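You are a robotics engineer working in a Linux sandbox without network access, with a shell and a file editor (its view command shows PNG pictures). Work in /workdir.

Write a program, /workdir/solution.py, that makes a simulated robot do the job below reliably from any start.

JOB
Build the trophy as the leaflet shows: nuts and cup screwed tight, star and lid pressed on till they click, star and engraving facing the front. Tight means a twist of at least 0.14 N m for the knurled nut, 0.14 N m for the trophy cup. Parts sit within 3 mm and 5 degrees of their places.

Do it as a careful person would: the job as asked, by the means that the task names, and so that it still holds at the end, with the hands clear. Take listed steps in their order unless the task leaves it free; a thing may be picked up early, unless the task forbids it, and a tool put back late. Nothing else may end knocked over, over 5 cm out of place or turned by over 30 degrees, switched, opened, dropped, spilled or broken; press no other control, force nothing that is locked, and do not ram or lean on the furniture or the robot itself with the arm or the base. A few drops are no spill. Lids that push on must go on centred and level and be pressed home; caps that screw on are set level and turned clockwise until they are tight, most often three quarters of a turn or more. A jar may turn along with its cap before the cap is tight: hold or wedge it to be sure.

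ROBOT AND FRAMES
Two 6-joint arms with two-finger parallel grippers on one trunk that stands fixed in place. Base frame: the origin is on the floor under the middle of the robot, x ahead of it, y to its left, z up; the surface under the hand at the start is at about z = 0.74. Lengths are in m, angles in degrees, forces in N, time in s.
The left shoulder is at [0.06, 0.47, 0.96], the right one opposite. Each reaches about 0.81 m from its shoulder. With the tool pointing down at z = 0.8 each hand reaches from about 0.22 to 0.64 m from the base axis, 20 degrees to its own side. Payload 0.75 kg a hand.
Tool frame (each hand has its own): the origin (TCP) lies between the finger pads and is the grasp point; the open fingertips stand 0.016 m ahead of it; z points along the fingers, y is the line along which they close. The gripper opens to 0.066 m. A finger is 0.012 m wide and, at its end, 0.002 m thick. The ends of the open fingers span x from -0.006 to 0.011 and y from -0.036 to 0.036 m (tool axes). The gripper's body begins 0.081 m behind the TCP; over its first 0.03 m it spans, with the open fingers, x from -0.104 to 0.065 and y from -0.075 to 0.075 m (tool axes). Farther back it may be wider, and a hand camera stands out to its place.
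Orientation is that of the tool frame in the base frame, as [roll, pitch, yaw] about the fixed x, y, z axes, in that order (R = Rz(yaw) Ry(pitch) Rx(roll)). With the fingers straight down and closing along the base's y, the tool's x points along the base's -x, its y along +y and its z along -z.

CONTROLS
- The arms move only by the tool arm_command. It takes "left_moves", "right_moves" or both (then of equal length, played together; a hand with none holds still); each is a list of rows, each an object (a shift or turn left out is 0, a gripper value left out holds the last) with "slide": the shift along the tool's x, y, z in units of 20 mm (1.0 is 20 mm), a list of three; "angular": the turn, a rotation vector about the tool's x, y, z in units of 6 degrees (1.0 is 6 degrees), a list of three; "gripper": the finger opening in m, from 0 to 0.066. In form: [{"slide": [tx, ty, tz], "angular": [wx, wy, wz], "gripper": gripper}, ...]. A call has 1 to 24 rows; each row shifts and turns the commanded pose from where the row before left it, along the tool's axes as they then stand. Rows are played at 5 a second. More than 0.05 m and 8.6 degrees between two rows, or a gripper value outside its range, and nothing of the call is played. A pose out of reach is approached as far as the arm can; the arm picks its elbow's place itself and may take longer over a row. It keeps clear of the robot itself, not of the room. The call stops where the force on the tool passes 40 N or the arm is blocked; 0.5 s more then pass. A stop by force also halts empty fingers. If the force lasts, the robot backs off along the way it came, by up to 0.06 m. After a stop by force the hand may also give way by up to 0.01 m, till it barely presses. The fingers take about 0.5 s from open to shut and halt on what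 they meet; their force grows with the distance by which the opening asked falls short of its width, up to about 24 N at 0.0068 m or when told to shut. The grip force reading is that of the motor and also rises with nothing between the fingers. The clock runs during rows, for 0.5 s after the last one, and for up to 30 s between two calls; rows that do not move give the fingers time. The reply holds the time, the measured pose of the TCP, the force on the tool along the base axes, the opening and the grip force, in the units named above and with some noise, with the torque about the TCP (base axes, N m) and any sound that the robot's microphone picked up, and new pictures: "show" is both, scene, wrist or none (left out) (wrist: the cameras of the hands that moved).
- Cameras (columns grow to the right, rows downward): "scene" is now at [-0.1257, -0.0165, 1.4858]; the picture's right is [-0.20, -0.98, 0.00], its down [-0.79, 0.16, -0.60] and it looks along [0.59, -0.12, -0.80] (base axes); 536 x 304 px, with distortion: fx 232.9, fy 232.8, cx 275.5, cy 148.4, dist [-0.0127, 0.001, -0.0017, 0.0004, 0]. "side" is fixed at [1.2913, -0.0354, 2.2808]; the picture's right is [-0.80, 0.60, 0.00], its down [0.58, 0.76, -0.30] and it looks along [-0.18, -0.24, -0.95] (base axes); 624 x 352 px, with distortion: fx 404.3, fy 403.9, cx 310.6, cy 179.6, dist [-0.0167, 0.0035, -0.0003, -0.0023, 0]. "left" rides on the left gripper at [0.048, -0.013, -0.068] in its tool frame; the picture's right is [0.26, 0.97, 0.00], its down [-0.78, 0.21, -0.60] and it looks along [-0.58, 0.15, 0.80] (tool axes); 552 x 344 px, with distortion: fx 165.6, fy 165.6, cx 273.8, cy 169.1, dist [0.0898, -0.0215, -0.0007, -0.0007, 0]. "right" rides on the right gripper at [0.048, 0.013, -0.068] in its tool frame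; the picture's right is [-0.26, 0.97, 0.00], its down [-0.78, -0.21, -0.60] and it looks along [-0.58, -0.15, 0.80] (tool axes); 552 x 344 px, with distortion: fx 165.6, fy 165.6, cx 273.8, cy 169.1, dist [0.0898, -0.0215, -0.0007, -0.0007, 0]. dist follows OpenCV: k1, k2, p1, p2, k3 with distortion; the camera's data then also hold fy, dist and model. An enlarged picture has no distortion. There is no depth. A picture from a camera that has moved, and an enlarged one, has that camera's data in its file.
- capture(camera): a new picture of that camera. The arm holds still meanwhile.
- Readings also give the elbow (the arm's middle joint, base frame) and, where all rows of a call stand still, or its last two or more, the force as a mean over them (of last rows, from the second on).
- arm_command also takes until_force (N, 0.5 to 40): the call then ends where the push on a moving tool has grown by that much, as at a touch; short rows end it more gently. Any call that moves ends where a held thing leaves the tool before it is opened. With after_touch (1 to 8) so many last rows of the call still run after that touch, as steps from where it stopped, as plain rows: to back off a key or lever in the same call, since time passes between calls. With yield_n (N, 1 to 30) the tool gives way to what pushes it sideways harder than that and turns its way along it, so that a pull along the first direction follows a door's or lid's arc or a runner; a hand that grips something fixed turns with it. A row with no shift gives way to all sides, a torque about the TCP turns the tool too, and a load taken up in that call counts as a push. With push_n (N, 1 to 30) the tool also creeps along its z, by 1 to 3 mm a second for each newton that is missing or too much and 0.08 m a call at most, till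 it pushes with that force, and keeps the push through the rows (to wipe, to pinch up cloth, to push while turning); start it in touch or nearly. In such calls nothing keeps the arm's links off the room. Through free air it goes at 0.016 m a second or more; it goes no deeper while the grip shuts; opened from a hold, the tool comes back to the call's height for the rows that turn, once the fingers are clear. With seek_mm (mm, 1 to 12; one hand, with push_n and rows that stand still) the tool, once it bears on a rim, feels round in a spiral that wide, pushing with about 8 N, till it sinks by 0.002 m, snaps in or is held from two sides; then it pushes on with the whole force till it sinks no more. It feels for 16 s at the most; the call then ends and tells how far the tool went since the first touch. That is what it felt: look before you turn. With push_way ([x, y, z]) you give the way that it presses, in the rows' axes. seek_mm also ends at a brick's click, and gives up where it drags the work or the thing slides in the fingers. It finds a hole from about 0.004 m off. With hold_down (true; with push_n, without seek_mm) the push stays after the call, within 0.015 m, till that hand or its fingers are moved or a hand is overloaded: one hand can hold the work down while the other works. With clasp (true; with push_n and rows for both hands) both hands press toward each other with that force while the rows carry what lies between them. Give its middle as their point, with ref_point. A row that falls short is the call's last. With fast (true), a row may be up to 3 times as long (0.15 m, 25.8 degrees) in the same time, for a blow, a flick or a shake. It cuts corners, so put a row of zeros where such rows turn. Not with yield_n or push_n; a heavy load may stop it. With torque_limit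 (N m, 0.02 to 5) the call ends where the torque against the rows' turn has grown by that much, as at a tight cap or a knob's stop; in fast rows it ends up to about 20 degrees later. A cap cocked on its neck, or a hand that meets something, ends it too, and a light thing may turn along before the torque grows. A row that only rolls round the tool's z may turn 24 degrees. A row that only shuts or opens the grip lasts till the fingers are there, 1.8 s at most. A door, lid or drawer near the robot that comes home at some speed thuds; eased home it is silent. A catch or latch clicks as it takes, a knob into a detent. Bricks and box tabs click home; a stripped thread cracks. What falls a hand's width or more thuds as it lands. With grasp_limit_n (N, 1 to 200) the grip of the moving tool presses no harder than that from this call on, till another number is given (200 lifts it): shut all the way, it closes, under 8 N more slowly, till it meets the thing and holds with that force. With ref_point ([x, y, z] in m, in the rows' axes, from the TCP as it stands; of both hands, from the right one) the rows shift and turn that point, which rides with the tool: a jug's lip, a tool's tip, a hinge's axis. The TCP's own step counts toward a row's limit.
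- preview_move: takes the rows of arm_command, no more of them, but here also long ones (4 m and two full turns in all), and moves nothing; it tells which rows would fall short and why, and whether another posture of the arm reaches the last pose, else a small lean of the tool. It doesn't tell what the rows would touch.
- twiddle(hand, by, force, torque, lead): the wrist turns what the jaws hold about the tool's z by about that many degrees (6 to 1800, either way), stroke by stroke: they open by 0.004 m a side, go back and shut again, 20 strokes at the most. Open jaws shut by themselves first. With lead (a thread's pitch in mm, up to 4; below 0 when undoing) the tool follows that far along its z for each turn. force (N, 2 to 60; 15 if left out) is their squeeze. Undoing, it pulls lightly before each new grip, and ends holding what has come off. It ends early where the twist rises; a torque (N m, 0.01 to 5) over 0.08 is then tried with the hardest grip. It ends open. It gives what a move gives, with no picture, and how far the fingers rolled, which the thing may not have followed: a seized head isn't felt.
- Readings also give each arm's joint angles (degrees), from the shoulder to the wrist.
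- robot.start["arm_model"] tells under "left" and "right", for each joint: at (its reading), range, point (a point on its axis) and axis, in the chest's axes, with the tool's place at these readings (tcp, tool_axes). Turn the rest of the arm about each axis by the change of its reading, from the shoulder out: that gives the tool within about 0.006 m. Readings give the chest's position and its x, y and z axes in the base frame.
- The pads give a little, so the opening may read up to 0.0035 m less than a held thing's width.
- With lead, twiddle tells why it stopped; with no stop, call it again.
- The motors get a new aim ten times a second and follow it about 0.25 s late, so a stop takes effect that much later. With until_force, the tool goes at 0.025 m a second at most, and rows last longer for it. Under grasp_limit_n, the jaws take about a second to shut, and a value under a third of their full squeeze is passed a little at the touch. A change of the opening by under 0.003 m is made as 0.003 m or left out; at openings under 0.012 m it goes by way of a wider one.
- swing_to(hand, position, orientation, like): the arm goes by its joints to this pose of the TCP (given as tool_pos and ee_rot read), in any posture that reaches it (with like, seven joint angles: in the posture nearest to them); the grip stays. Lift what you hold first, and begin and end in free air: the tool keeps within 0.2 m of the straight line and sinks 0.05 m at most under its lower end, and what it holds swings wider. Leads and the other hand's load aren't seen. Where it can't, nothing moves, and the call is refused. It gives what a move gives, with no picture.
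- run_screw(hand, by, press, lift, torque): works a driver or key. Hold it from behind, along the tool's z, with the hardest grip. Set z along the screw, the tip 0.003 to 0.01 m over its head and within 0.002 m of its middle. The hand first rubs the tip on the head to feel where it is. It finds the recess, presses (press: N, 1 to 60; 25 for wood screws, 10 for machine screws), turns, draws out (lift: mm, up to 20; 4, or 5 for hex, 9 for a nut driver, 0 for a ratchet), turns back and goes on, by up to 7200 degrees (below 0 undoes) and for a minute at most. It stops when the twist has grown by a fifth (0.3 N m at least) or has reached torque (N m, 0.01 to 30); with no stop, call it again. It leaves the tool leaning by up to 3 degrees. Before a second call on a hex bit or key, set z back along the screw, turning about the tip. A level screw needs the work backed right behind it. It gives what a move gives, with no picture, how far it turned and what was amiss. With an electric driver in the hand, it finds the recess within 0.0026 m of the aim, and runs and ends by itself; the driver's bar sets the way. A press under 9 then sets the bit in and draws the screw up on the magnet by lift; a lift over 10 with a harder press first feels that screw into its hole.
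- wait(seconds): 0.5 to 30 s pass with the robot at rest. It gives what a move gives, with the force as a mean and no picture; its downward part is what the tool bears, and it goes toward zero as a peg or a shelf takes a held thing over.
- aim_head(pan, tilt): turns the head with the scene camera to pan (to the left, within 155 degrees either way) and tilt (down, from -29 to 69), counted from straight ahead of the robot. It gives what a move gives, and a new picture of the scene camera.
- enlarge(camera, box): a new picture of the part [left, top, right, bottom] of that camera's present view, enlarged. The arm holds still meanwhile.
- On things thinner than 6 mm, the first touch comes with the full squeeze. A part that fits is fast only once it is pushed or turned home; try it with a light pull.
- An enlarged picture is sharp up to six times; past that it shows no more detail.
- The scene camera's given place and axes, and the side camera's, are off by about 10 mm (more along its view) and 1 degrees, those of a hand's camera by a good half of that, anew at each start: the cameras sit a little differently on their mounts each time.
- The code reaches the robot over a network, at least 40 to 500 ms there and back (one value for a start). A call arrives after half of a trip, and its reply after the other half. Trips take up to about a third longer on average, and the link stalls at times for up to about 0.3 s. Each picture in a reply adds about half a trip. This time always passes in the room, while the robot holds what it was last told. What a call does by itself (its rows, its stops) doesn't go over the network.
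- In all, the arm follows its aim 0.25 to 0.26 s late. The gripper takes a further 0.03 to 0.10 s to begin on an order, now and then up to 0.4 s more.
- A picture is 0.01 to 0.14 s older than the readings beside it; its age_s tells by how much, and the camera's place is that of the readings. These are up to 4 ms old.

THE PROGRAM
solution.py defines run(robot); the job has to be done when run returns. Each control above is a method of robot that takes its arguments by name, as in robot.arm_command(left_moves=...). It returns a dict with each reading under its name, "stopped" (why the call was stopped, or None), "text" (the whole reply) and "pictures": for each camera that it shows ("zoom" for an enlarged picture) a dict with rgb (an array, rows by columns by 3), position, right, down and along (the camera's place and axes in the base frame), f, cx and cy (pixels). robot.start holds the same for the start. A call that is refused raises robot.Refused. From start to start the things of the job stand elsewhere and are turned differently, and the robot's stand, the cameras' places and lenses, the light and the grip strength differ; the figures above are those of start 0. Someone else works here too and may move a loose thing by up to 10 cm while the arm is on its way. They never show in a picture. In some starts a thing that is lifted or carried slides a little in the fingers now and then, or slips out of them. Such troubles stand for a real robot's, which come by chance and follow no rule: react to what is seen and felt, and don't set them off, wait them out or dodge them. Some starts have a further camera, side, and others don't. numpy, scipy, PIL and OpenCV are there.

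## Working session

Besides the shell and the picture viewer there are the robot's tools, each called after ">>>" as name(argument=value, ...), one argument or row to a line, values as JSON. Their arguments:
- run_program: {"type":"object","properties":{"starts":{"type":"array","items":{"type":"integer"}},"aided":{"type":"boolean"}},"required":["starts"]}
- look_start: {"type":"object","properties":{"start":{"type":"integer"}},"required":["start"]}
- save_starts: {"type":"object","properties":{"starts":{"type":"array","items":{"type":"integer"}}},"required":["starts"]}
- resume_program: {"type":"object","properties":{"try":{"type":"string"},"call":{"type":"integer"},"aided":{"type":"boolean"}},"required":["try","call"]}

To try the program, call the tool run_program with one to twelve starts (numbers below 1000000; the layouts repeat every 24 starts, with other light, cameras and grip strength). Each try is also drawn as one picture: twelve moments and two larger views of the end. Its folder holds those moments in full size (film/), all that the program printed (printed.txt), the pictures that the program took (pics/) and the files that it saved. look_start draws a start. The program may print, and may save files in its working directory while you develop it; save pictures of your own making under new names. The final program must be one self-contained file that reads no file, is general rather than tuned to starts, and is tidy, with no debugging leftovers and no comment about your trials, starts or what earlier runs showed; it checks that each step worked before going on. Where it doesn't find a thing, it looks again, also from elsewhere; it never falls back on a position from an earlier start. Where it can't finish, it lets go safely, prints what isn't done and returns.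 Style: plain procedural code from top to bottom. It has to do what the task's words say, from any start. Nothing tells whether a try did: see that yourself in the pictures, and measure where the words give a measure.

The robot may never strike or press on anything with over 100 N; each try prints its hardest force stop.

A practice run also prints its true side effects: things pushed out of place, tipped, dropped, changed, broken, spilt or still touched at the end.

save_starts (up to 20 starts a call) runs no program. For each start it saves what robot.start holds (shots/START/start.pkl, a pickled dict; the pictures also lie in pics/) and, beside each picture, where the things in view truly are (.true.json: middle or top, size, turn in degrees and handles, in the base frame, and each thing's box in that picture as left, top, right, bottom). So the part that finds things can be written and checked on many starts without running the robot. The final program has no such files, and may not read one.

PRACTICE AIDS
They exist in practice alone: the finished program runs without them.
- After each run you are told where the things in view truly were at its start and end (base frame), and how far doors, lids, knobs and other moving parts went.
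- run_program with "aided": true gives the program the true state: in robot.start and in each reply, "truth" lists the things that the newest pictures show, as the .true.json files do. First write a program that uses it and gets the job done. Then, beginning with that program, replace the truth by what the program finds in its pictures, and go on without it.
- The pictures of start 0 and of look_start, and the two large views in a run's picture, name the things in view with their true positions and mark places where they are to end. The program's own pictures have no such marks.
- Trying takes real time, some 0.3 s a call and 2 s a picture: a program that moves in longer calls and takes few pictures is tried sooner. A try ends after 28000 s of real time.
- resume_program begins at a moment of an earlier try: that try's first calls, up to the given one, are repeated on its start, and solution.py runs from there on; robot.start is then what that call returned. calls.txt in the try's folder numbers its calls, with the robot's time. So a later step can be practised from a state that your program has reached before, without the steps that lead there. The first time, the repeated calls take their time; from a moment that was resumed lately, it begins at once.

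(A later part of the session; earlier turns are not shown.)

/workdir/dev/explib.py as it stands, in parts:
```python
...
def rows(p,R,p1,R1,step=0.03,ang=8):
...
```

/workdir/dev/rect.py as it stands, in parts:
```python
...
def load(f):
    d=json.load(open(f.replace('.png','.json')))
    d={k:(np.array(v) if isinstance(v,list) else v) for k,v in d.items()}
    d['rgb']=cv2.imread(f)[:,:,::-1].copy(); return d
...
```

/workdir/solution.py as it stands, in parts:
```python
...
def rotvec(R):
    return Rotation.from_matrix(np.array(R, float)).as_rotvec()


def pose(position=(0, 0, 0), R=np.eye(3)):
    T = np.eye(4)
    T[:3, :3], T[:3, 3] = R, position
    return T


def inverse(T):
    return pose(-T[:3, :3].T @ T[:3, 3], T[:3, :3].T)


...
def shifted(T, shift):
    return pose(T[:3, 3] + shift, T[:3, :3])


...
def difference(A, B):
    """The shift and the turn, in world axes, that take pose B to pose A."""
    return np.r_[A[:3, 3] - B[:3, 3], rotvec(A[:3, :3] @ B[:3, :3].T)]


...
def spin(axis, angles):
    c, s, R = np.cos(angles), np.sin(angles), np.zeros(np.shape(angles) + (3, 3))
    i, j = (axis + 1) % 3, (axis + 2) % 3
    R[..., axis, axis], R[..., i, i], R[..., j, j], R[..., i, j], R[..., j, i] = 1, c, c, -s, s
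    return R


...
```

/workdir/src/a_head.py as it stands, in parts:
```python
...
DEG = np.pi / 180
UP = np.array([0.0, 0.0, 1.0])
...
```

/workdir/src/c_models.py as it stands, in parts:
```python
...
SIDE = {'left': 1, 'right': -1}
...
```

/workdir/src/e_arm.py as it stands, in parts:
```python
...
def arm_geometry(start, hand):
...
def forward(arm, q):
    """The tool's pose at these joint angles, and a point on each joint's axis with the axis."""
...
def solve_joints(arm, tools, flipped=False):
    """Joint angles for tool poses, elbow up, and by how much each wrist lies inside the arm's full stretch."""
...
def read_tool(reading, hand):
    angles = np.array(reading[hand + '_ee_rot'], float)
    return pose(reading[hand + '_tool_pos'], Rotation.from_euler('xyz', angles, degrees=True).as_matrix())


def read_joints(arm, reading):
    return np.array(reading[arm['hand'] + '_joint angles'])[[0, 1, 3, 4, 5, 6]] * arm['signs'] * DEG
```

>>> run_program(
  starts=[0,1,3,4,5,6,7,8,10,11,12,13],
)

```text
start 0: the program ran to its end; ended at 6 s after 9 calls; force stops 0; side effects: none; picture: runs/010_start0/film.png
truly, at the start (base frame, m): wide column foot middle [0.444, 0.095, 0.758], turned 33.0 degrees; tall column middle [0.547, 0.231, 0.787], turned -118.0 degrees; wide column foot middle [0.429, -0.122, 0.754], turned 104.0 degrees; tall column middle [0.371, -0.241, 0.756], turned -91.0 degrees; upper deck middle [0.69, 0.225, 0.799], turned -90.0 degrees; small riser middle [0.695, -0.158, 0.759], turned 49.0 degrees; short column middle [0.624, -0.409, 0.768], turned -72.0 degrees; flat collar middle [0.498, -0.429, 0.756], turned -110.0 degrees; engraved plate middle [0.595, 0.235, 0.768], turned -90.0 degrees; knurled nut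 middle [0.5, 0.185, 0.758], turned -90.0 degrees; knurled nut middle [0.5, -0.315, 0.758], turned -90.0 degrees; star ornament middle [0.421, -0.003, 0.749], turned -7.0 degrees; trophy cup middle [0.695, -0.265, 0.785], turned -90.0 degrees; trophy lid middle [0.695, -0.375, 0.771], turned -90.0 degrees; trophy base middle [0.56, -0.065, 0.821], turned -90.0 degrees
truly, at the end (base frame, m): wide column foot middle [0.444, 0.095, 0.758], turned 33.0 degrees; tall column middle [0.547, 0.231, 0.787], turned -118.0 degrees; wide column foot middle [0.429, -0.122, 0.754], turned 104.0 degrees; tall column middle [0.371, -0.241, 0.756], turned -91.0 degrees; upper deck middle [0.69, 0.225, 0.799], turned -90.0 degrees; small riser middle [0.695, -0.158, 0.759], turned 49.0 degrees; short column middle [0.624, -0.409, 0.768], turned -72.0 degrees; flat collar middle [0.498, -0.429, 0.756], turned -110.0 degrees; engraved plate middle [0.595, 0.235, 0.768], turned -90.0 degrees; knurled nut middle [0.5, 0.185, 0.758], turned -90.0 degrees; knurled nut middle [0.5, -0.315, 0.758], turned -90.0 degrees; star ornament middle [0.421, -0.003, 0.749], turned -7.0 degrees; trophy cup middle [0.695, -0.265, 0.785], turned -90.0 degrees; trophy lid middle [0.695, -0.375, 0.771], turned -90.0 degrees
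base [ 0.588 -0.059] [0.532 0.85  0.   ]
clock 3.2 real 10 0

start 1: the program ran to its end; ended at 6 s after 9 calls; force stops 0; side effects: none; picture: runs/010_start1/film.png
truly, at the start (base frame, m): wide column foot middle [0.402, -0.003, 0.758], turned -108.0 degrees; tall column middle [0.373, 0.226, 0.775], turned -122.0 degrees; wide column foot middle [0.345, -0.092, 0.746], turned 49.0 degrees; tall column middle [0.356, -0.228, 0.775], turned 23.0 degrees; upper deck middle [0.64, 0.175, 0.799], turned -90.0 degrees; small riser middle [0.407, -0.461, 0.759], turned 154.0 degrees; short column middle [0.648, -0.117, 0.768], turned -69.0 degrees; flat collar middle [0.643, -0.529, 0.756], turned -30.0 degrees; engraved plate middle [0.545, 0.185, 0.768], turned -90.0 degrees; knurled nut middle [0.443, 0.104, 0.758], turned 93.0 degrees; knurled nut middle [0.45, -0.365, 0.758], turned -90.0 degrees; star ornament middle [0.519, 0.034, 0.761], turned -18.0 degrees; trophy cup middle [0.646, -0.347, 0.776], turned -109.0 degrees; trophy lid middle [0.645, -0.425, 0.771], turned -90.0 degrees; trophy base middle [0.51, -0.115, 0.821], turned -90.0 degrees; red job board middle [0.655, -0.115, 0.75], turned -90.0 degrees
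truly, at the end (base frame, m): wide column foot middle [0.402, -0.003, 0.758], turned -108.0 degrees; tall column middle [0.373, 0.226, 0.775], turned -122.0 degrees; wide column foot middle [0.345, -0.092, 0.746], turned 49.0 degrees; tall column middle [0.356, -0.228, 0.775], turned 23.0 degrees; upper deck middle [0.64, 0.175, 0.799], turned -90.0 degrees; small riser middle [0.407, -0.461, 0.759], turned 154.0 degrees; short column middle [0.648, -0.117, 0.768], turned -69.0 degrees; flat collar middle [0.643, -0.529, 0.756], turned -30.0 degrees; engraved plate middle [0.545, 0.185, 0.768], turned -90.0 degrees; knurled nut middle [0.443, 0.104, 0.758], turned 93.0 degrees; knurled nut middle [0.45, -0.365, 0.758], turned -90.0 degrees; star ornament middle [0.519, 0.034, 0.761], turned -18.0 degrees; trophy cup middle [0.646, -0.347, 0.776], turned -109.0 degrees; trophy lid middle [0.645, -0.425, 0.771], turned -90.0 degrees
base [ 0.522 -0.114] [0.516 0.844 0.   ]
clock 3.8 real 14 0

start 3: the program ran to its end; ended at 5 s after 9 calls; force stops 0; side effects: none; picture: runs/010_start3/film.png
truly, at the start (base frame, m): wide column foot middle [0.468, 0.406, 0.758], turned 130.0 degrees; tall column middle [0.405, 0.377, 0.787], turned -100.0 degrees; wide column foot middle [0.61, 0.118, 0.758], turned -140.0 degrees; tall column middle [0.604, -0.324, 0.787], turned -30.0 degrees; upper deck middle [0.64, 0.375, 0.799], turned -90.0 degrees; small riser middle [0.538, -0.063, 0.759], turned 127.0 degrees; short column middle [0.528, -0.368, 0.752], turned -2.0 degrees; flat collar middle [0.362, -0.175, 0.744], turned -85.0 degrees; engraved plate middle [0.545, 0.385, 0.768], turned -90.0 degrees; knurled nut middle [0.468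, 0.304, 0.758], turned 77.0 degrees; knurled nut middle [0.45, -0.165, 0.758], turned -90.0 degrees; star ornament middle [0.493, 0.506, 0.756], turned 27.0 degrees; trophy cup middle [0.645, -0.115, 0.785], turned -90.0 degrees; trophy lid middle [0.626, -0.216, 0.771], turned 115.0 degrees; trophy base middle [0.51, 0.085, 0.821], turned -90.0 degrees
truly, at the end (base frame, m): wide column foot middle [0.468, 0.406, 0.758], turned 130.0 degrees; tall column middle [0.405, 0.377, 0.787], turned -100.0 degrees; wide column foot middle [0.61, 0.118, 0.758], turned -140.0 degrees; tall column middle [0.604, -0.324, 0.787], turned -30.0 degrees; upper deck middle [0.64, 0.375, 0.799], turned -90.0 degrees; small riser middle [0.538, -0.063, 0.759], turned 127.0 degrees; short column middle [0.528, -0.368, 0.752], turned -2.0 degrees; flat collar middle [0.362, -0.175, 0.744], turned -85.0 degrees; engraved plate middle [0.545, 0.385, 0.768], turned -90.0 degrees; knurled nut middle [0.468, 0.304, 0.758], turned 77.0 degrees; knurled nut middle [0.45, -0.165, 0.758], turned -90.0 degrees; star ornament middle [0.493, 0.506, 0.756], turned 27.0 degrees; trophy cup middle [0.645, -0.115, 0.785], turned -90.0 degrees; trophy lid middle [0.626, -0.216, 0.771], turned 115.0 degrees
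base [0.518 0.107] [0.527 0.864 0.   ]
clock 3.2 real 13 0

start 4: the program ran to its end; ended at 6 s after 9 calls; force stops 0; side effects: none; picture: runs/010_start4/film.png
truly, at the start (base frame, m): wide column foot middle [0.406, 0.095, 0.758], turned 46.0 degrees; tall column middle [0.518, 0.107, 0.787], turned -168.0 degrees; wide column foot middle [0.553, -0.492, 0.758], turned -113.0 degrees; tall column middle [0.36, -0.31, 0.775], turned 174.0 degrees; upper deck middle [0.64, 0.225, 0.799], turned -90.0 degrees; small riser middle [0.544, -0.416, 0.759], turned 28.0 degrees; short column middle [0.567, -0.338, 0.768], turned -128.0 degrees; flat collar middle [0.406, -0.17, 0.756], turned -140.0 degrees; engraved plate middle [0.545, 0.235, 0.768], turned -90.0 degrees; knurled nut middle [0.45, 0.185, 0.758], turned -90.0 degrees; knurled nut middle [0.465, -0.333, 0.758], turned 165.0 degrees; star ornament middle [0.616, 0.058, 0.761], turned -95.0 degrees; trophy cup middle [0.654, -0.271, 0.776], turned 115.0 degrees; trophy lid middle [0.645, -0.375, 0.771], turned -90.0 degrees; trophy base middle [0.51, -0.065, 0.821], turned -90.0 degrees; red job board middle [0.655, -0.065, 0.75], turned -90.0 degrees
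truly, at the end (base frame, m): wide column foot middle [0.406, 0.095, 0.758], turned 46.0 degrees; tall column middle [0.518, 0.107, 0.787], turned -168.0 degrees; wide column foot middle [0.553, -0.492, 0.758], turned -113.0 degrees; tall column middle [0.36, -0.31, 0.775], turned 174.0 degrees; upper deck middle [0.64, 0.225, 0.799], turned -90.0 degrees; small riser middle [0.544, -0.416, 0.759], turned 28.0 degrees; short column middle [0.567, -0.338, 0.768], turned -128.0 degrees; flat collar middle [0.406, -0.17, 0.756], turned -140.0 degrees; engraved plate middle [0.545, 0.235, 0.768], turned -90.0 degrees; knurled nut middle [0.45, 0.185, 0.758], turned -90.0 degrees; knurled nut middle [0.465, -0.333, 0.758], turned 165.0 degrees; star ornament middle [0.616, 0.058, 0.761], turned -95.0 degrees; trophy cup middle [0.654, -0.271, 0.776], turned 115.0 degrees; trophy lid middle [0.645, -0.375, 0.771], turned -90.0 degrees
base [ 0.519 -0.071] [0.514 0.84  0.   ]
clock 3.6 real 14 0

start 5: the program ran to its end; ended at 73 s after 63 calls; force stops 0; side effects: none; picture: runs/010_start5/film.png
truly, at the start (base frame, m): wide column foot middle [0.317, -0.041, 0.746], turned -88.0 degrees; tall column middle [0.657, -0.096, 0.787], turned 42.0 degrees; wide column foot middle [0.516, -0.129, 0.758], turned -21.0 degrees; tall column middle [0.644, -0.362, 0.787], turned -109.0 degrees; upper deck middle [0.64, 0.325, 0.799], turned -90.0 degrees; small riser middle [0.499, -0.286, 0.759], turned 38.0 degrees; short column middle [0.434, -0.134, 0.768], turned -85.0 degrees; flat collar middle [0.332, -0.166, 0.744], turned -133.0 degrees; engraved plate middle [0.545, 0.335, 0.768], turned -90.0 degrees; knurled nut middle [0.453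, 0.243, 0.758], turned -143.0 degrees; knurled nut middle [0.45, -0.215, 0.758], turned -90.0 degrees; star ornament middle [0.565, 0.236, 0.761], turned -147.0 degrees; trophy cup middle [0.645, -0.165, 0.785], turned -90.0 degrees; trophy lid middle [0.645, -0.275, 0.771], turned -90.0 degrees; trophy base middle [0.51, 0.035, 0.821], turned -90.0 degrees; red job board middle [0.655, 0.035, 0.75], turned -90.0 degrees
truly, at the end (base frame, m): wide column foot middle [0.317, -0.041, 0.746], turned -88.0 degrees; tall column middle [0.657, -0.096, 0.787], turned 42.0 degrees; wide column foot middle [0.516, -0.129, 0.758], turned -21.0 degrees; tall column middle [0.644, -0.362, 0.787], turned -109.0 degrees; upper deck middle [0.64, 0.325, 0.799], turned -90.0 degrees; small riser middle [0.499, -0.286, 0.759], turned 38.0 degrees; short column middle [0.434, -0.134, 0.768], turned -85.0 degrees; flat collar middle [0.332, -0.166, 0.744], turned -133.0 degrees; engraved plate middle [0.545, 0.335, 0.768], turned -90.0 degrees; knurled nut middle [0.453, 0.243, 0.758], turned -143.0 degrees; knurled nut middle [0.45, -0.215, 0.758], turned -90.0 degrees; star ornament middle [0.565, 0.236, 0.761], turned -147.0 degrees; trophy cup middle [0.645, -0.165, 0.785], turned -90.0 degrees; trophy lid middle [0.645, -0.275, 0.771], turned -90.0 degrees; trophy leaflet middle [0.832, 0.25, 0.885], turned -90.0 degrees; trophy base middle [0.51, 0.035, 0.821], turned -90.0 degrees
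base [0.498 0.03 ] [0.496 0.831 0.   ]
clock 72.9 real 12 69

start 6: the program ran to its end; ended at 9 s after 9 calls; force stops 0; side effects: none; picture: runs/010_start6/film.png
truly, at the start (base frame, m): wide column foot middle [0.55, 0.369, 0.758], turned 95.0 degrees; tall column middle [0.397, 0.366, 0.787], turned 130.0 degrees; wide column foot middle [0.384, -0.08, 0.756], turned -37.0 degrees; tall column middle [0.576, -0.29, 0.787], turned 59.0 degrees; upper deck middle [0.64, 0.275, 0.799], turned -90.0 degrees; small riser middle [0.586, -0.408, 0.759], turned -95.0 degrees; short column middle [0.366, -0.294, 0.756], turned -113.0 degrees; flat collar middle [0.384, -0.351, 0.753], turned -95.0 degrees; engraved plate middle [0.545, 0.285, 0.768], turned -90.0 degrees; knurled nut middle [0.438, 0.251, 0.758], turned -18.0 degrees; knurled nut middle [0.452, -0.248, 0.758], turned -73.0 degrees; star ornament middle [0.543, 0.215, 0.761], turned -139.0 degrees; trophy cup middle [0.645, -0.215, 0.785], turned -90.0 degrees; trophy lid middle [0.645, -0.325, 0.771], turned -90.0 degrees; trophy base middle [0.51, -0.015, 0.821], turned -90.0 degrees; red job board middle [0.655, -0.015, 0.75], turned -90.0 degrees
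truly, at the end (base frame, m): wide column foot middle [0.55, 0.369, 0.758], turned 95.0 degrees; tall column middle [0.397, 0.366, 0.787], turned 130.0 degrees; wide column foot middle [0.384, -0.08, 0.756], turned -37.0 degrees; tall column middle [0.576, -0.29, 0.787], turned 59.0 degrees; upper deck middle [0.64, 0.275, 0.799], turned -90.0 degrees; small riser middle [0.586, -0.408, 0.759], turned -95.0 degrees; short column middle [0.366, -0.294, 0.756], turned -113.0 degrees; flat collar middle [0.384, -0.351, 0.753], turned -95.0 degrees; engraved plate middle [0.545, 0.285, 0.768], turned -90.0 degrees; knurled nut middle [0.438, 0.251, 0.758], turned -18.0 degrees; knurled nut middle [0.452, -0.248, 0.758], turned -73.0 degrees; star ornament middle [0.543, 0.215, 0.761], turned -139.0 degrees; trophy cup middle [0.645, -0.215, 0.785], turned -90.0 degrees; trophy lid middle [0.645, -0.325, 0.771], turned -90.0 degrees
base [ 0.514 -0.006] [0.534 0.848 0.   ]
clock 3.5 real 12 0

start 7: the program ran to its end; ended at 7 s after 9 calls; force stops 0; side effects: none; picture: runs/010_start7/film.png
truly, at the start (base frame, m): wide column foot middle [0.509, 0.471, 0.758], turned -96.0 degrees; tall column middle [0.358, 0.092, 0.775], turned -56.0 degrees; wide column foot middle [0.396, -0.085, 0.758], turned 111.0 degrees; tall column middle [0.55, -0.297, 0.787], turned -114.0 degrees; upper deck middle [0.64, 0.375, 0.799], turned -90.0 degrees; small riser middle [0.585, -0.243, 0.759], turned 179.0 degrees; short column middle [0.616, 0.106, 0.768], turned -76.0 degrees; flat collar middle [0.65, -0.298, 0.756], turned -64.0 degrees; engraved plate middle [0.545, 0.385, 0.768], turned -90.0 degrees; knurled nut middle [0.45, 0.335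, 0.758], turned -90.0 degrees; knurled nut middle [0.45, -0.165, 0.758], turned -90.0 degrees; star ornament middle [0.581, 0.23, 0.761], turned -64.0 degrees; trophy cup middle [0.653, -0.128, 0.776], turned -173.0 degrees; trophy lid middle [0.653, -0.212, 0.771], turned -81.0 degrees; trophy base middle [0.51, 0.085, 0.821], turned -90.0 degrees
truly, at the end (base frame, m): wide column foot middle [0.509, 0.471, 0.758], turned -96.0 degrees; tall column middle [0.358, 0.092, 0.775], turned -56.0 degrees; wide column foot middle [0.396, -0.085, 0.758], turned 111.0 degrees; tall column middle [0.55, -0.297, 0.787], turned -114.0 degrees; upper deck middle [0.64, 0.375, 0.799], turned -90.0 degrees; small riser middle [0.585, -0.243, 0.759], turned 179.0 degrees; short column middle [0.616, 0.106, 0.768], turned -76.0 degrees; flat collar middle [0.65, -0.298, 0.756], turned -64.0 degrees; engraved plate middle [0.545, 0.385, 0.768], turned -90.0 degrees; knurled nut middle [0.45, 0.335, 0.758], turned -90.0 degrees; knurled nut middle [0.45, -0.165, 0.758], turned -90.0 degrees; star ornament middle [0.581, 0.23, 0.761], turned -64.0 degrees; trophy cup middle [0.653, -0.128, 0.776], turned -173.0 degrees; trophy lid middle [0.653, -0.212, 0.771], turned -81.0 degrees
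base [0.517 0.086] [0.505 0.828 0.   ]
clock 2.3 real 13 0

start 8: the program ran to its end; ended at 5 s after 9 calls; force stops 0; side effects: none; picture: runs/010_start8/film.png
truly, at the start (base frame, m): wide column foot middle [0.419, 0.074, 0.758], turned -93.0 degrees; tall column middle [0.596, -0.003, 0.787], turned -95.0 degrees; wide column foot middle [0.611, -0.096, 0.758], turned 115.0 degrees; tall column middle [0.452, -0.381, 0.787], turned -105.0 degrees; upper deck middle [0.64, 0.325, 0.799], turned -90.0 degrees; small riser middle [0.506, -0.108, 0.759], turned -167.0 degrees; short column middle [0.6, -0.339, 0.768], turned 179.0 degrees; flat collar middle [0.431, -0.255, 0.756], turned -169.0 degrees; engraved plate middle [0.545, 0.335, 0.768], turned -90.0 degrees; knurled nut middle [0.45, 0.285, 0.758], turned -90.0 degrees; knurled nut middle [0.45, -0.204, 0.758], turned -118.0 degrees; star ornament middle [0.449, 0.411, 0.761], turned -91.0 degrees; trophy cup middle [0.659, -0.178, 0.776], turned 48.0 degrees; trophy lid middle [0.645, -0.275, 0.771], turned -90.0 degrees; trophy base middle [0.51, 0.035, 0.821], turned -90.0 degrees; red job board middle [0.655, 0.035, 0.75], turned -90.0 degrees
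truly, at the end (base frame, m): wide column foot middle [0.419, 0.074, 0.758], turned -93.0 degrees; tall column middle [0.596, -0.003, 0.787], turned -95.0 degrees; wide column foot middle [0.611, -0.096, 0.758], turned 115.0 degrees; tall column middle [0.452, -0.381, 0.787], turned -105.0 degrees; upper deck middle [0.64, 0.325, 0.799], turned -90.0 degrees; small riser middle [0.506, -0.108, 0.759], turned -167.0 degrees; short column middle [0.6, -0.339, 0.768], turned 179.0 degrees; flat collar middle [0.431, -0.255, 0.756], turned -169.0 degrees; engraved plate middle [0.545, 0.335, 0.768], turned -90.0 degrees; knurled nut middle [0.45, 0.285, 0.758], turned -90.0 degrees; knurled nut middle [0.45, -0.204, 0.758], turned -118.0 degrees; star ornament middle [0.449, 0.411, 0.761], turned -91.0 degrees; trophy cup middle [0.659, -0.178, 0.776], turned 48.0 degrees; trophy lid middle [0.645, -0.275, 0.771], turned -90.0 degrees
base [0.529 0.038] [0.519 0.854 0.   ]
clock 3.4 real 10 0

start 10: the program ran to its end; ended at 8 s after 9 calls; force stops 0; side effects: none; picture: runs/010_start10/film.png
truly, at the start (base frame, m): wide column foot middle [0.341, -0.021, 0.746], turned 84.0 degrees; tall column middle [0.502, 0.224, 0.787], turned -84.0 degrees; wide column foot middle [0.514, -0.436, 0.758], turned -65.0 degrees; tall column middle [0.336, -0.28, 0.756], turned 90.0 degrees; upper deck middle [0.64, 0.275, 0.799], turned -90.0 degrees; small riser middle [0.371, -0.108, 0.747], turned 5.0 degrees; short column middle [0.406, -0.386, 0.768], turned 23.0 degrees; flat collar middle [0.459, -0.22, 0.756], turned -85.0 degrees; engraved plate middle [0.545, 0.285, 0.768], turned -90.0 degrees; knurled nut middle [0.45, 0.157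, 0.758], turned 71.0 degrees; knurled nut middle [0.432, -0.28, 0.758], turned -87.0 degrees; star ornament middle [0.43, 0.357, 0.761], turned -66.0 degrees; trophy cup middle [0.645, -0.215, 0.785], turned -90.0 degrees; trophy lid middle [0.636, -0.35, 0.771], turned -131.0 degrees; trophy base middle [0.51, -0.015, 0.821], turned -90.0 degrees; red job board middle [0.655, -0.015, 0.75], turned -90.0 degrees
truly, at the end (base frame, m): wide column foot middle [0.341, -0.021, 0.746], turned 84.0 degrees; tall column middle [0.502, 0.224, 0.787], turned -84.0 degrees; wide column foot middle [0.514, -0.436, 0.758], turned -65.0 degrees; tall column middle [0.336, -0.28, 0.756], turned 90.0 degrees; upper deck middle [0.64, 0.275, 0.799], turned -90.0 degrees; small riser middle [0.371, -0.108, 0.747], turned 5.0 degrees; short column middle [0.406, -0.386, 0.768], turned 23.0 degrees; flat collar middle [0.459, -0.22, 0.756], turned -85.0 degrees; engraved plate middle [0.545, 0.285, 0.768], turned -90.0 degrees; knurled nut middle [0.45, 0.157, 0.758], turned 71.0 degrees; knurled nut middle [0.432, -0.28, 0.758], turned -87.0 degrees; star ornament middle [0.43, 0.357, 0.761], turned -66.0 degrees; trophy cup middle [0.645, -0.215, 0.785], turned -90.0 degrees; trophy lid middle [0.636, -0.35, 0.771], turned -131.0 degrees
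base [ 0.53  -0.041] [0.526 0.849 0.   ]
clock 3.9 real 13 0

start 11: the program ran to its end; ended at 6 s after 9 calls; force stops 0; side effects: none; picture: runs/010_start11/film.png
truly, at the start (base frame, m): wide column foot middle [0.318, 0.087, 0.746], turned 115.0 degrees; tall column middle [0.41, 0.166, 0.787], turned 126.0 degrees; wide column foot middle [0.611, 0.036, 0.758], turned -91.0 degrees; tall column middle [0.372, -0.269, 0.775], turned 107.0 degrees; upper deck middle [0.64, 0.275, 0.799], turned -90.0 degrees; small riser middle [0.455, -0.398, 0.759], turned 133.0 degrees; short column middle [0.361, -0.099, 0.756], turned -17.0 degrees; flat collar middle [0.556, -0.412, 0.756], turned -115.0 degrees; engraved plate middle [0.545, 0.285, 0.768], turned -90.0 degrees; knurled nut middle [0.45, 0.235, 0.758], turned -90.0 degrees; knurled nut middle [0.431, -0.284, 0.758], turned 80.0 degrees; star ornament middle [0.638, 0.119, 0.761], turned 171.0 degrees; trophy cup middle [0.656, -0.229, 0.776], turned -123.0 degrees; trophy lid middle [0.645, -0.325, 0.771], turned -90.0 degrees; trophy base middle [0.51, -0.015, 0.821], turned -90.0 degrees; red job board middle [0.655, -0.015, 0.75], turned -90.0 degrees
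truly, at the end (base frame, m): wide column foot middle [0.318, 0.087, 0.746], turned 115.0 degrees; tall column middle [0.41, 0.166, 0.787], turned 126.0 degrees; wide column foot middle [0.611, 0.036, 0.758], turned -91.0 degrees; tall column middle [0.372, -0.269, 0.775], turned 107.0 degrees; upper deck middle [0.64, 0.275, 0.799], turned -90.0 degrees; small riser middle [0.455, -0.398, 0.759], turned 133.0 degrees; short column middle [0.361, -0.099, 0.756], turned -17.0 degrees; flat collar middle [0.556, -0.412, 0.756], turned -115.0 degrees; engraved plate middle [0.545, 0.285, 0.768], turned -90.0 degrees; knurled nut middle [0.45, 0.235, 0.758], turned -90.0 degrees; knurled nut middle [0.431, -0.284, 0.758], turned 80.0 degrees; star ornament middle [0.638, 0.119, 0.761], turned 171.0 degrees; trophy cup middle [0.656, -0.229, 0.776], turned -123.0 degrees; trophy lid middle [0.645, -0.325, 0.771], turned -90.0 degrees
base [ 0.519 -0.011] [0.52  0.844 0.   ]
clock 3.3 real 14 0

start 12: the program ran to its end; ended at 5 s after 9 calls; force stops 0; side effects: none; picture: runs/010_start12/film.png
truly, at the start (base frame, m): wide column foot middle [0.678, 0.171, 0.758], turned 93.0 degrees; tall column middle [0.329, 0.247, 0.756], turned -99.0 degrees; wide column foot middle [0.411, 0.107, 0.758], turned 152.0 degrees; tall column middle [0.493, -0.164, 0.787], turned -98.0 degrees; upper deck middle [0.64, 0.375, 0.799], turned -90.0 degrees; small riser middle [0.547, -0.053, 0.759], turned 95.0 degrees; short column middle [0.363, -0.238, 0.756], turned 119.0 degrees; flat collar middle [0.59, -0.304, 0.756], turned 173.0 degrees; engraved plate middle [0.545, 0.385, 0.768], turned -90.0 degrees; knurled nut middle [0.45, 0.335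, 0.758], turned -90.0 degrees; knurled nut middle [0.45, -0.165, 0.758], turned -90.0 degrees; star ornament middle [0.539, 0.248, 0.761], turned 14.0 degrees; trophy cup middle [0.665, -0.147, 0.776], turned -29.0 degrees; trophy lid middle [0.645, -0.225, 0.771], turned -90.0 degrees; trophy base middle [0.51, 0.085, 0.821], turned -90.0 degrees; red job board middle [0.655, 0.085, 0.75], turned -90.0 degrees
truly, at the end (base frame, m): wide column foot middle [0.678, 0.171, 0.758], turned 93.0 degrees; tall column middle [0.329, 0.247, 0.756], turned -99.0 degrees; wide column foot middle [0.411, 0.107, 0.758], turned 152.0 degrees; tall column middle [0.493, -0.164, 0.787], turned -98.0 degrees; upper deck middle [0.64, 0.375, 0.799], turned -90.0 degrees; small riser middle [0.547, -0.053, 0.759], turned 95.0 degrees; short column middle [0.363, -0.238, 0.756], turned 119.0 degrees; flat collar middle [0.59, -0.304, 0.756], turned 173.0 degrees; engraved plate middle [0.545, 0.385, 0.768], turned -90.0 degrees; knurled nut middle [0.45, 0.335, 0.758], turned -90.0 degrees; knurled nut middle [0.45, -0.165, 0.758], turned -90.0 degrees; star ornament middle [0.539, 0.248, 0.761], turned 14.0 degrees; trophy cup middle [0.665, -0.147, 0.776], turned -29.0 degrees; trophy lid middle [0.645, -0.225, 0.771], turned -90.0 degrees
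base [0.51  0.075] [0.509 0.839 0.   ]
clock 3.2 real 10 0

start 13: the program ran to its end; ended at 7 s after 9 calls; force stops 0; side effects: none; picture: runs/010_start13/film.png
truly, at the start (base frame, m): wide column foot middle [0.396, 0.056, 0.758], turned -77.0 degrees; tall column middle [0.504, -0.04, 0.787], turned 1.0 degrees; wide column foot middle [0.604, -0.296, 0.758], turned 164.0 degrees; tall column middle [0.437, -0.045, 0.787], turned -95.0 degrees; upper deck middle [0.64, 0.375, 0.799], turned -90.0 degrees; small riser middle [0.432, -0.308, 0.759], turned 176.0 degrees; short column middle [0.48, -0.291, 0.768], turned -78.0 degrees; flat collar middle [0.556, -0.181, 0.756], turned 151.0 degrees; engraved plate middle [0.545, 0.385, 0.768], turned -90.0 degrees; knurled nut middle [0.449, 0.293, 0.758], turned -89.0 degrees; knurled nut middle [0.43, -0.176, 0.758], turned 136.0 degrees; star ornament middle [0.521, 0.475, 0.761], turned -166.0 degrees; trophy cup middle [0.646, -0.127, 0.776], turned 112.0 degrees; trophy lid middle [0.645, -0.225, 0.771], turned -90.0 degrees; trophy base middle [0.51, 0.085, 0.821], turned -90.0 degrees; red job board middle [0.655, 0.085, 0.75], turned -90.0 degrees
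truly, at the end (base frame, m): wide column foot middle [0.396, 0.056, 0.758], turned -77.0 degrees; tall column middle [0.504, -0.04, 0.787], turned 1.0 degrees; wide column foot middle [0.604, -0.296, 0.758], turned 164.0 degrees; tall column middle [0.437, -0.045, 0.787], turned -95.0 degrees; upper deck middle [0.64, 0.375, 0.799], turned -90.0 degrees; small riser middle [0.432, -0.308, 0.759], turned 176.0 degrees; short column middle [0.48, -0.291, 0.768], turned -78.0 degrees; flat collar middle [0.556, -0.181, 0.756], turned 151.0 degrees; engraved plate middle [0.545, 0.385, 0.768], turned -90.0 degrees; knurled nut middle [0.449, 0.293, 0.758], turned -89.0 degrees; knurled nut middle [0.43, -0.176, 0.758], turned 136.0 degrees; star ornament middle [0.521, 0.475, 0.761], turned -166.0 degrees; trophy cup middle [0.646, -0.127, 0.776], turned 112.0 degrees; trophy lid middle [0.645, -0.225, 0.771], turned -90.0 degrees
base [0.521 0.095] [0.517 0.847 0.   ]
clock 3.2 real 12 0
```

```bash
cd /workdir; ls -la --time-style=full-iso runs/010_start*/log.pkl | awk '{print $7,$9}'; cat > dev/m11.py <<'E'
from dv import *
D=pickle.load(open('runs/010_start5/log.pkl','rb'))
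for h in SIDE:
    arm=arm_geometry(D['start'],h); prev=None; rows=[]
    for kind,cmd,r in D['moves']:
        qc=solve_joints(arm,cmd[h])[0]; q=solve_joints(arm,read_tool(r,h))[0]; qj=read_joints(arm,r)
        if prev is not None:
            d=np.sign(np.round(qc-prev[0],6))
            _,pts,ax=forward(arm,q); T=read_tool(r,h); el,wr=pts[2],pts[3]
            ms=[(0.8,(pts[1]+el)/2,2),(0.9,(el+wr)/2,3),(1.0,wr+0.09*T[:3,2],6)]
            tau=np.array([sum(m*9.8*np.cross(c-pts[j],-UP)@ax[j] for m,c,n in ms if j<n) for j in range(6)])
            rows.append((kind,d,(qc-q)/DEG,tau,(q-prev[1])/DEG,q/DEG))
            if h=='right' and len(rows)<24: print(kind.ljust(8),d.astype(int),'lag',((qc-q)/DEG),'moved',(q-prev[1])/DEG if kind!='far' else '',tau[[1,2,4]])
        prev=(qc,q)
    R=[r for r in rows if r[0].startswith('step')]
    for j in range(6):
        A=np.array([[r[1][j],r[3][j],1,r[1][j]*abs(r[3][j])] for r in R]); y=np.array([r[2][j] for r in R])
        for cols in ([0,1],[0,1,2],[0,1,2,3]):
            x=np.linalg.lstsq(A[:,cols],y,rcond=1e-6)[0]; print(h,j,x.round(3),'rms',(A[:,cols]@x-y).std().round(3),end=' | ')
        print()
E
python dev/m11.py
```

```text
08:53:20.774165850 runs/010_start0/log.pkl
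08:51:51.554693645 runs/010_start1/log.pkl
08:52:38.187341558 runs/010_start10/log.pkl
08:51:56.420723638 runs/010_start11/log.pkl
08:53:15.065015790 runs/010_start12/log.pkl
08:52:39.654840801 runs/010_start13/log.pkl
08:51:52.502250611 runs/010_start3/log.pkl
08:51:55.442693787 runs/010_start4/log.pkl
08:53:46.478880598 runs/010_start5/log.pkl
08:53:21.794844349 runs/010_start6/log.pkl
08:52:41.241066546 runs/010_start7/log.pkl
08:53:17.772378449 runs/010_start8/log.pkl
left 0 [0.13 0.  ] rms 0.126 | left 0 [ 0.13  0.   -0.23] rms 0.126 | left 0 [ 0.13  0.   -0.23  0.  ] rms 0.126 | 
left 1 [ 0.79 -0.06] rms 0.303 | left 1 [ 0.79  0.23 -2.37] rms 0.285 | left 1 [ 0.72  0.23 -2.37  0.01] rms 0.285 | 
left 2 [ 0.47 -0.04] rms 0.219 | left 2 [ 0.47 -0.33  1.24] rms 0.217 | left 2 [ 1.32 -0.3   1.09 -0.2 ] rms 0.217 | 
left 3 [0.3  6.94] rms 0.488 | left 3 [0.22 1.15 0.83] rms 0.261 | left 3 [0.14 1.19 0.84 1.2 ] rms 0.249 | 
left 4 [ 0.31 -0.38] rms 0.189 | left 4 [ 0.31 -0.24 -0.02] rms 0.189 | left 4 [ 0.37 -0.26 -0.02 -0.72] rms 0.185 | 
left 5 [0.12 0.  ] rms 0.277 | left 5 [ 0.12 -0.   -0.43] rms 0.277 | left 5 [ 0.12 -0.   -0.43 -0.  ] rms 0.277 | 
still    [0 0 0 0 0 0] lag [ 0.06  0.95 -1.06 -0.65 -0.22  0.25] moved [ 0.05  0.39 -0.34 -0.03 -0.03  0.27] [7.25 4.21 0.09]
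step1.5  [ 1 -1 -1 -1 -1  1] lag [ 0.25 -0.57 -0.28 -0.8  -0.82  0.27] moved [ 1.31  0.02 -3.04 -2.1  -1.64  2.23] [7.37 4.33 0.16]
step0.3  [ 1 -1 -1 -1 -1  1] lag [ 0.38 -0.87 -0.15 -0.89 -0.75  0.43] moved [ 0.17  0.01 -0.58 -0.37 -0.52  0.29] [7.4  4.36 0.18]
step1.5  [-1  1  1  1  1 -1] lag [ 0.02  0.55  0.46 -0.49 -0.06 -0.04] moved [-1.14  0.08  1.64  1.85  1.56 -1.78] [7.33 4.28 0.13]
step0.3  [-1  1  1  1  1 -1] lag [ 0.06  0.74  0.11 -0.58  0.27 -0.07] moved [-0.34  0.11  0.8   0.54  0.12 -0.42] [7.31 4.25 0.11]
far      [ 1  1 -1  1  1 -1] lag [ 0.26  0.18 -0.14 -0.29 -0.35 -0.35] moved  [9.57 4.44 0.18]
still    [0 0 0 0 0 0] lag [ 0.27  0.01  0.17 -0.32 -0.5  -0.24] moved [-0.01  0.17 -0.31  0.02  0.15 -0.11] [9.58 4.44 0.18]
step1.5  [ 1  1 -1 -1  1  1] lag [ 0.29  0.28 -0.38 -0.7  -0.    0.46] moved [ 1.47  1.23 -1.7  -1.86  1.75  1.55] [9.66 4.42 0.16]
step0.3  [ 1  1 -1 -1  1  1] lag [ 0.27  0.48 -0.63 -0.75  0.36  0.31] moved [ 0.33  0.1  -0.2  -0.4   0.09  0.6 ] [9.67 4.42 0.16]
step1.5  [-1 -1  1  1 -1 -1] lag [-0.29 -0.98  0.21  0.03 -0.3  -0.41] moved [-0.94 -0.05  1.41  1.47 -1.59 -1.52] [9.66 4.42 0.16]
step0.3  [-1 -1  1  1 -1 -1] lag [-0.11 -1.26  0.52 -0.23 -0.48 -0.32] moved [-0.49 -0.02  0.14  0.7  -0.27 -0.54] [9.66 4.42 0.16]
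far      [ 1  1  1 -1 -1  1] lag [ 0.17  0.33  0.59 -0.68 -0.53  0.56] moved  [9.8  4.58 0.39]
still    [0 0 0 0 0 0] lag [ 0.16  0.33  0.21 -0.64 -0.11  0.57] moved [ 0.01 -0.    0.38 -0.05 -0.42 -0.01] [9.8  4.57 0.39]
step1.5  [-1 -1 -1  1  1  1] lag [-0.09 -1.18 -0.37 -0.39 -0.21  0.47] moved [-1.25  0.01 -1.67  2.    2.35  2.35] [9.82 4.59 0.39]
step0.3  [-1 -1 -1  1  1  1] lag [-0.13 -1.51 -0.74 -0.21  0.17  0.43] moved [-0.26  0.04 -0.08  0.27  0.07  0.49] [9.82 4.59 0.39]
step1.5  [ 1  1  1 -1 -1 -1] lag [ 0.23  0.08  0.4  -0.31 -0.37 -0.07] moved [ 1.14 -0.09  1.11 -2.15 -1.71 -1.76] [9.81 4.58 0.39]
step0.3  [ 1  1  1 -1 -1 -1] lag [ 0.13  0.33  0.29 -0.18 -0.09 -0.24] moved [ 0.39  0.04  0.56 -0.58 -0.72 -0.28] [9.8  4.58 0.39]
far      [-1 -1  1  1  1 -1] lag [-0.16 -2.13  0.46  0.04  0.2  -0.13] moved  [ 9.14  4.13 -0.02]
still    [0 0 0 0 0 0] lag [ 0.01 -2.09  0.39 -0.24  0.18  0.1 ] moved [-0.16 -0.05  0.07  0.28  0.03 -0.23] [ 9.14  4.12 -0.02]
step1.5  [ 1  1 -1 -1  1 -1] lag [ 0.28 -0.54 -0.6  -0.45  0.29 -0.18] moved [ 1.23 -0.04 -1.26 -2.05  2.13 -1.97] [ 9.14  4.13 -0.03]
step0.3  [ 1  1 -1 -1  1 -1] lag [ 0.16 -0.29 -0.26 -0.29 -0.   -0.14] moved [ 0.42  0.05 -0.79 -0.61  0.75 -0.49] [ 9.16  4.15 -0.03]
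step1.5  [-1 -1  1  1 -1  1] lag [-0.08 -1.78  0.58 -0.35 -0.24  0.3 ] moved [-1.26 -0.01  1.41  2.31 -2.01  1.82] [ 9.15  4.13 -0.02]
step0.3  [-1 -1  1  1 -1  1] lag [-0.17 -1.91  0.24  0.01 -0.02  0.27] moved [-0.21 -0.17  0.79  0.09 -0.67  0.48] [ 9.12  4.12 -0.02]
right 0 [0.14 0.  ] rms 0.08 | right 0 [0.14 0.   0.07] rms 0.08 | right 0 [0.14 0.   0.07 0.  ] rms 0.08 | 
right 1 [ 0.77 -0.07] rms 0.414 | right 1 [ 0.77 -0.11  0.34] rms 0.413 | right 1 [ 0.58 -0.11  0.34  0.02] rms 0.412 | 
right 2 [ 0.43 -0.02] rms 0.264 | right 2 [ 0.43 -0.44  1.83] rms 0.259 | right 2 [ 0.12 -0.44  1.85  0.07] rms 0.259 | 
right 3 [ 0.12 -0.63] rms 0.234 | right 3 [ 0.13  0.2  -0.42] rms 0.219 | right 3 [ 0.18  0.16 -0.42 -0.78] rms 0.212 | 
right 4 [ 0.24 -0.43] rms 0.24 | right 4 [ 0.24  0.06 -0.13] rms 0.232 | right 4 [ 0.23  0.06 -0.13  0.09] rms 0.231 | 
right 5 [0.25 0.  ] rms 0.178 | right 5 [ 0.25 -0.    0.1 ] rms 0.178 | right 5 [ 0.25  0.    0.1  -0.  ] rms 0.178 | 
```

```bash
cd /workdir; sed -i 's/q=solve_joints(arm,read_tool(r,h))\[0\]; qj=read_joints(arm,r)/q=read_joints(arm,r)/; s/,tau\[\[1,2,4\]\])/,tau[[1,2,4]],d6(read_tool(r,h),forward(arm,q)[0]))/' dev/m11.py; python dev/m11.py
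```

```text
left 0 [0.13 0.  ] rms 0.117 | left 0 [ 0.13  0.   -0.23] rms 0.117 | left 0 [ 0.13  0.   -0.23  0.  ] rms 0.117 | 
left 1 [ 0.8  -0.06] rms 0.302 | left 1 [ 0.8   0.23 -2.34] rms 0.285 | left 1 [ 0.68  0.23 -2.34  0.01] rms 0.285 | 
left 2 [ 0.47 -0.03] rms 0.217 | left 2 [ 0.46 -0.25  0.93] rms 0.216 | left 2 [ 0.98 -0.23  0.83 -0.12] rms 0.216 | 
left 3 [0.29 6.72] rms 0.493 | left 3 [0.22 0.9  0.83] rms 0.268 | left 3 [0.13 0.94 0.84 1.2 ] rms 0.256 | 
left 4 [ 0.31 -0.89] rms 0.187 | left 4 [ 0.31 -0.25 -0.08] rms 0.184 | left 4 [ 0.38 -0.28 -0.08 -0.76] rms 0.179 | 
left 5 [   0.11 1942.62] rms 0.293 | left 5 [  0.11 359.72  -0.46] rms 0.259 | left 5 [   0.16  406.89   -0.46 -709.21] rms 0.256 | 
still    [0 0 0 0 0 0] lag [ 0.05  0.89 -0.99 -0.63 -0.24  0.34] moved [ 0.1  0.4 -0.4 -0.1 -0.1  0.2] [7.25 4.21 0.09] [-0.28 -0.09  0.03  0.03 -0.01 -0.11]
step1.5  [ 1 -1 -1 -1 -1  1] lag [ 0.25 -0.61 -0.24 -0.88 -0.89  0.39] moved [ 1.3  0.  -3.  -2.  -1.6  2.2] [7.38 4.33 0.16] [ 0.09 -0.28  0.19 -0.04 -0.09 -0.11]
step0.3  [ 1 -1 -1 -1 -1  1] lag [ 0.35 -0.91 -0.09 -0.93 -0.74  0.44] moved [ 0.2  0.  -0.6 -0.4 -0.6  0.4] [7.4  4.36 0.18] [-0.28 -0.46 -0.08 -0.04  0.03 -0.04]
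step1.5  [-1  1  1  1  1 -1] lag [ 0.05  0.59  0.46 -0.48 -0.09 -0.01] moved [-1.2  0.   1.7  1.8  1.6 -1.8] [7.33 4.28 0.13] [ 0.1   0.25 -0.33  0.01  0.01 -0.01]
step0.3  [-1  1  1  1  1 -1] lag [ 0.05  0.69  0.11 -0.63  0.26  0.04] moved [-0.3  0.2  0.8  0.6  0.1 -0.5] [7.31 4.25 0.11] [ 0.06 -0.25  0.37 -0.03 -0.07 -0.11]
far      [ 1  1 -1  1  1 -1] lag [ 0.31  0.1   0.05 -0.24 -0.5  -0.32] moved  [9.57 4.44 0.18] [-0.33  0.7  -0.3   0.07 -0.02  0.02]
still    [0 0 0 0 0 0] lag [ 0.21 -0.1   0.25 -0.24 -0.6  -0.22] moved [ 0.1  0.2 -0.2  0.   0.1 -0.1] [9.59 4.44 0.18] [ 0.11 -0.25  0.67  0.11 -0.11 -0.08]
step1.5  [ 1  1 -1 -1  1  1] lag [ 0.31  0.2  -0.2  -0.69 -0.15  0.53] moved [ 1.4  1.2 -1.8 -1.8  1.8  1.5] [9.67 4.42 0.16] [-0.16  0.22 -0.21  0.04 -0.04 -0.05]
step0.3  [ 1  1 -1 -1  1  1] lag [ 0.31  0.5  -0.65 -0.84  0.3   0.38] moved [ 0.3  0.   0.  -0.3  0.   0.6] [9.67 4.42 0.16] [ 0.25  0.22 -0.12 -0.06 -0.07 -0.02]
step1.5  [-1 -1  1  1 -1 -1] lag [-0.29 -1.    0.3   0.01 -0.35 -0.27] moved [-0.9  0.   1.3  1.4 -1.6 -1.6] [9.67 4.42 0.16] [-0.13  0.01 -0.3   0.01  0.02 -0.14]
step0.3  [-1 -1  1  1 -1 -1] lag [-0.09 -1.3   0.65 -0.14 -0.6  -0.32] moved [-0.5  0.   0.1  0.6 -0.2 -0.4] [9.67 4.42 0.16] [-0.16  0.51 -0.27  0.1  -0.01  0.01]
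far      [ 1  1  1 -1 -1  1] lag [ 0.15  0.28  0.6  -0.75 -0.64  0.6 ] moved  [9.81 4.58 0.39] [ 0.37 -0.05  0.62  0.04 -0.14  0.02]
still    [0 0 0 0 0 0] lag [ 0.15  0.28  0.3  -0.65 -0.14  0.6 ] moved [ 0.   0.   0.3 -0.1 -0.5  0. ] [9.8  4.57 0.39] [-0.18 -0.25 -0.09 -0.01  0.01 -0.02]
step1.5  [-1 -1 -1  1  1  1] lag [-0.05 -1.22 -0.25 -0.5  -0.29  0.55] moved [-1.3  0.  -1.7  2.1  2.4  2.3] [9.82 4.59 0.39] [-0.28  0.12 -0.2  -0.05 -0.04  0.03]
step0.3  [-1 -1 -1  1  1  1] lag [-0.15 -1.52 -0.7  -0.35  0.06  0.6 ] moved [-0.2  0.   0.   0.3  0.1  0.4] [9.82 4.59 0.39] [ 0.35 -0.31  0.04  0.02 -0.11 -0.08]
step1.5  [ 1  1  1 -1 -1 -1] lag [ 0.25 -0.02  0.55 -0.4  -0.49  0.05] moved [ 1.1  0.   1.  -2.2 -1.7 -1.7] [9.82 4.59 0.39] [-0.24  0.07  0.23  0.02 -0.08  0.01]
step0.3  [ 1  1  1 -1 -1 -1] lag [ 0.15  0.28  0.4  -0.35 -0.24 -0.  ] moved [ 0.4  0.   0.6 -0.5 -0.7 -0.4] [9.81 4.58 0.39] [ 0.06  0.    0.18  0.04 -0.13 -0.06]
far      [-1 -1  1  1  1 -1] lag [-0.14 -2.16  0.49 -0.04  0.11 -0.12] moved  [ 9.15  4.13 -0.02] [ 0.21  0.01  0.04 -0.03 -0.11  0.04]
still    [0 0 0 0 0 0] lag [-0.04 -2.16  0.49 -0.24  0.11  0.08] moved [-0.1  0.   0.   0.2  0.  -0.2] [ 9.15  4.13 -0.02] [ 0.02 -0.4   0.14  0.02 -0.04 -0.02]
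step1.5  [ 1  1 -1 -1  1 -1] lag [ 0.26 -0.56 -0.46 -0.49  0.16 -0.07] moved [ 1.2 -0.1 -1.3 -2.   2.2 -2.1] [ 9.15  4.14 -0.03] [-0.04 -0.3  -0.59 -0.04 -0.03 -0.1 ]
step0.3  [ 1  1 -1 -1  1 -1] lag [ 0.16 -0.26 -0.21 -0.24 -0.09 -0.02] moved [ 0.4  0.  -0.7 -0.7  0.7 -0.5] [ 9.16  4.15 -0.03] [-0.07  0.21 -0.58  0.04  0.02 -0.12]
step1.5  [-1 -1  1  1 -1  1] lag [-0.04 -1.76  0.54 -0.29 -0.24  0.33] moved [-1.3  0.   1.5  2.3 -2.1  1.9] [ 9.14  4.13 -0.02] [-0.12  0.57 -0.02  0.05  0.01 -0.  ]
step0.3  [-1 -1  1  1 -1  1] lag [-0.14 -1.96  0.39 -0.04 -0.09  0.38] moved [-0.2 -0.1  0.6  0.2 -0.6  0.4] [ 9.13  4.12 -0.02] [-0.43 -0.07 -0.35 -0.06  0.01 -0.06]
right 0 [0.14 0.  ] rms 0.079 | right 0 [0.14 0.   0.08] rms 0.079 | right 0 [0.14 0.   0.08 0.  ] rms 0.079 | 
right 1 [ 0.76 -0.07] rms 0.407 | right 1 [ 0.76 -0.12  0.47] rms 0.405 | right 1 [ 0.7  -0.12  0.47  0.01] rms 0.405 | 
right 2 [ 0.44 -0.  ] rms 0.274 | right 2 [ 0.44 -0.37  1.58] rms 0.271 | right 2 [-0.32 -0.37  1.61  0.17] rms 0.27 | 
right 3 [ 0.12 -1.07] rms 0.237 | right 3 [ 0.14 -0.2  -0.43] rms 0.221 | right 3 [ 0.19 -0.25 -0.43 -0.83] rms 0.213 | 
right 4 [ 0.24 -0.72] rms 0.245 | right 4 [ 0.24  0.03 -0.2 ] rms 0.226 | right 4 [ 0.23  0.03 -0.2   0.1 ] rms 0.225 | 
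right 5 [  0.23 466.17] rms 0.172 | right 5 [  0.24 135.87   0.16] rms 0.167 | right 5 [  0.2   88.92   0.16 402.26] rms 0.163 | 
```

```bash
cd /workdir; cat > dev/e7.py <<'E'
import pickle, time
np.set_printoptions(precision=2, suppress=True, linewidth=170)
def lean_pose(P,az,th):
    return pose(P,spin(2,az*DEG)@spin(1,-th*DEG)@np.diag([-1.,1,-1]))
def run(robot):
    S={'r':robot.start}; arms={h:arm_geometry(robot.start,h) for h in SIDE}; cmd={h:read_tool(robot.start,h) for h in SIDE}
    def play(h,P,**kw):
        rows=[]
        for T in P:
            d=inverse(cmd[h])@T; cmd[h]=T
            rows.append({'slide':list(d[:3,3]/0.02),'angular':list(rotvec(d[:3,:3])/DEG/6)})
        for i in range(0,len(rows),24):
            S['r']=robot.arm_command(**{h+'_moves':rows[i:i+24]},**kw)
            if S['r']['stopped']: print(S['r']['stopped'])
        return S['r']
    def line(h,T):
        a=solve_joints(arms[h],cmd[h])[0]; b=solve_joints(arms[h],T)[0]
        for n in range(1,200):
            P=[forward(arms[h],a+(b-a)*i/n)[0] for i in range(n+1)]
            D=np.array([difference(x,y) for x,y in zip(P[1:],P)])
            if np.linalg.norm(D[:,:3],axis=1).max()<0.045 and np.linalg.norm(D[:,3:],axis=1).max()<8.3*DEG: return P[1:]
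    def show(tag,r):
        print(tag.ljust(6),r['clock'],'lag',(solve_joints(arms[h],cmd[h])[0]-read_joints(arms[h],r))/DEG,'d',difference(read_tool(r,h),cmd[h])[:3]*1000,r[h+'_ft_force'],r[h+'_ft_torque'])
    h='right'; T=lean_pose([0.575,-0.12,0.95],35,35)
    show('move',play(h,line(h,T)))
    for i in range(5): show('wait',robot.wait(seconds=0.5))
    for i in range(5): show('still',play(h,[T]))
    show('wait',robot.wait(seconds=5))
    for i in range(12): T=shifted(T,[0,0,-.001]); show('down',play(h,[T]))
    for i in range(22): T=shifted(T,[0,0,.0015]); show('up',play(h,[T]))
    T=lean_pose([0.54,-0.19,0.93],30,0); play(h,line(h,T)); robot.arm_command(right_moves=[{'gripper':0.004}])
    T=lean_pose([0.54,-0.18,0.795],30,0); show('side',play(h,line(h,T)+[T]))
    for i in range(18):
        T=shifted(T,[0,.003,0]); r=play(h,[T]); show('push',r)
        if r[h+'_ft_force'][1]<-25: break
    r=robot.capture(camera='scene'); print([t for t in r['truth'] if 'base' in t['name']])
    play(h,line(h,shifted(T,[0,-.04,0.0])))
E
cat src/*.py dev/e7.py > solution.py
```

```text
(no output)
```

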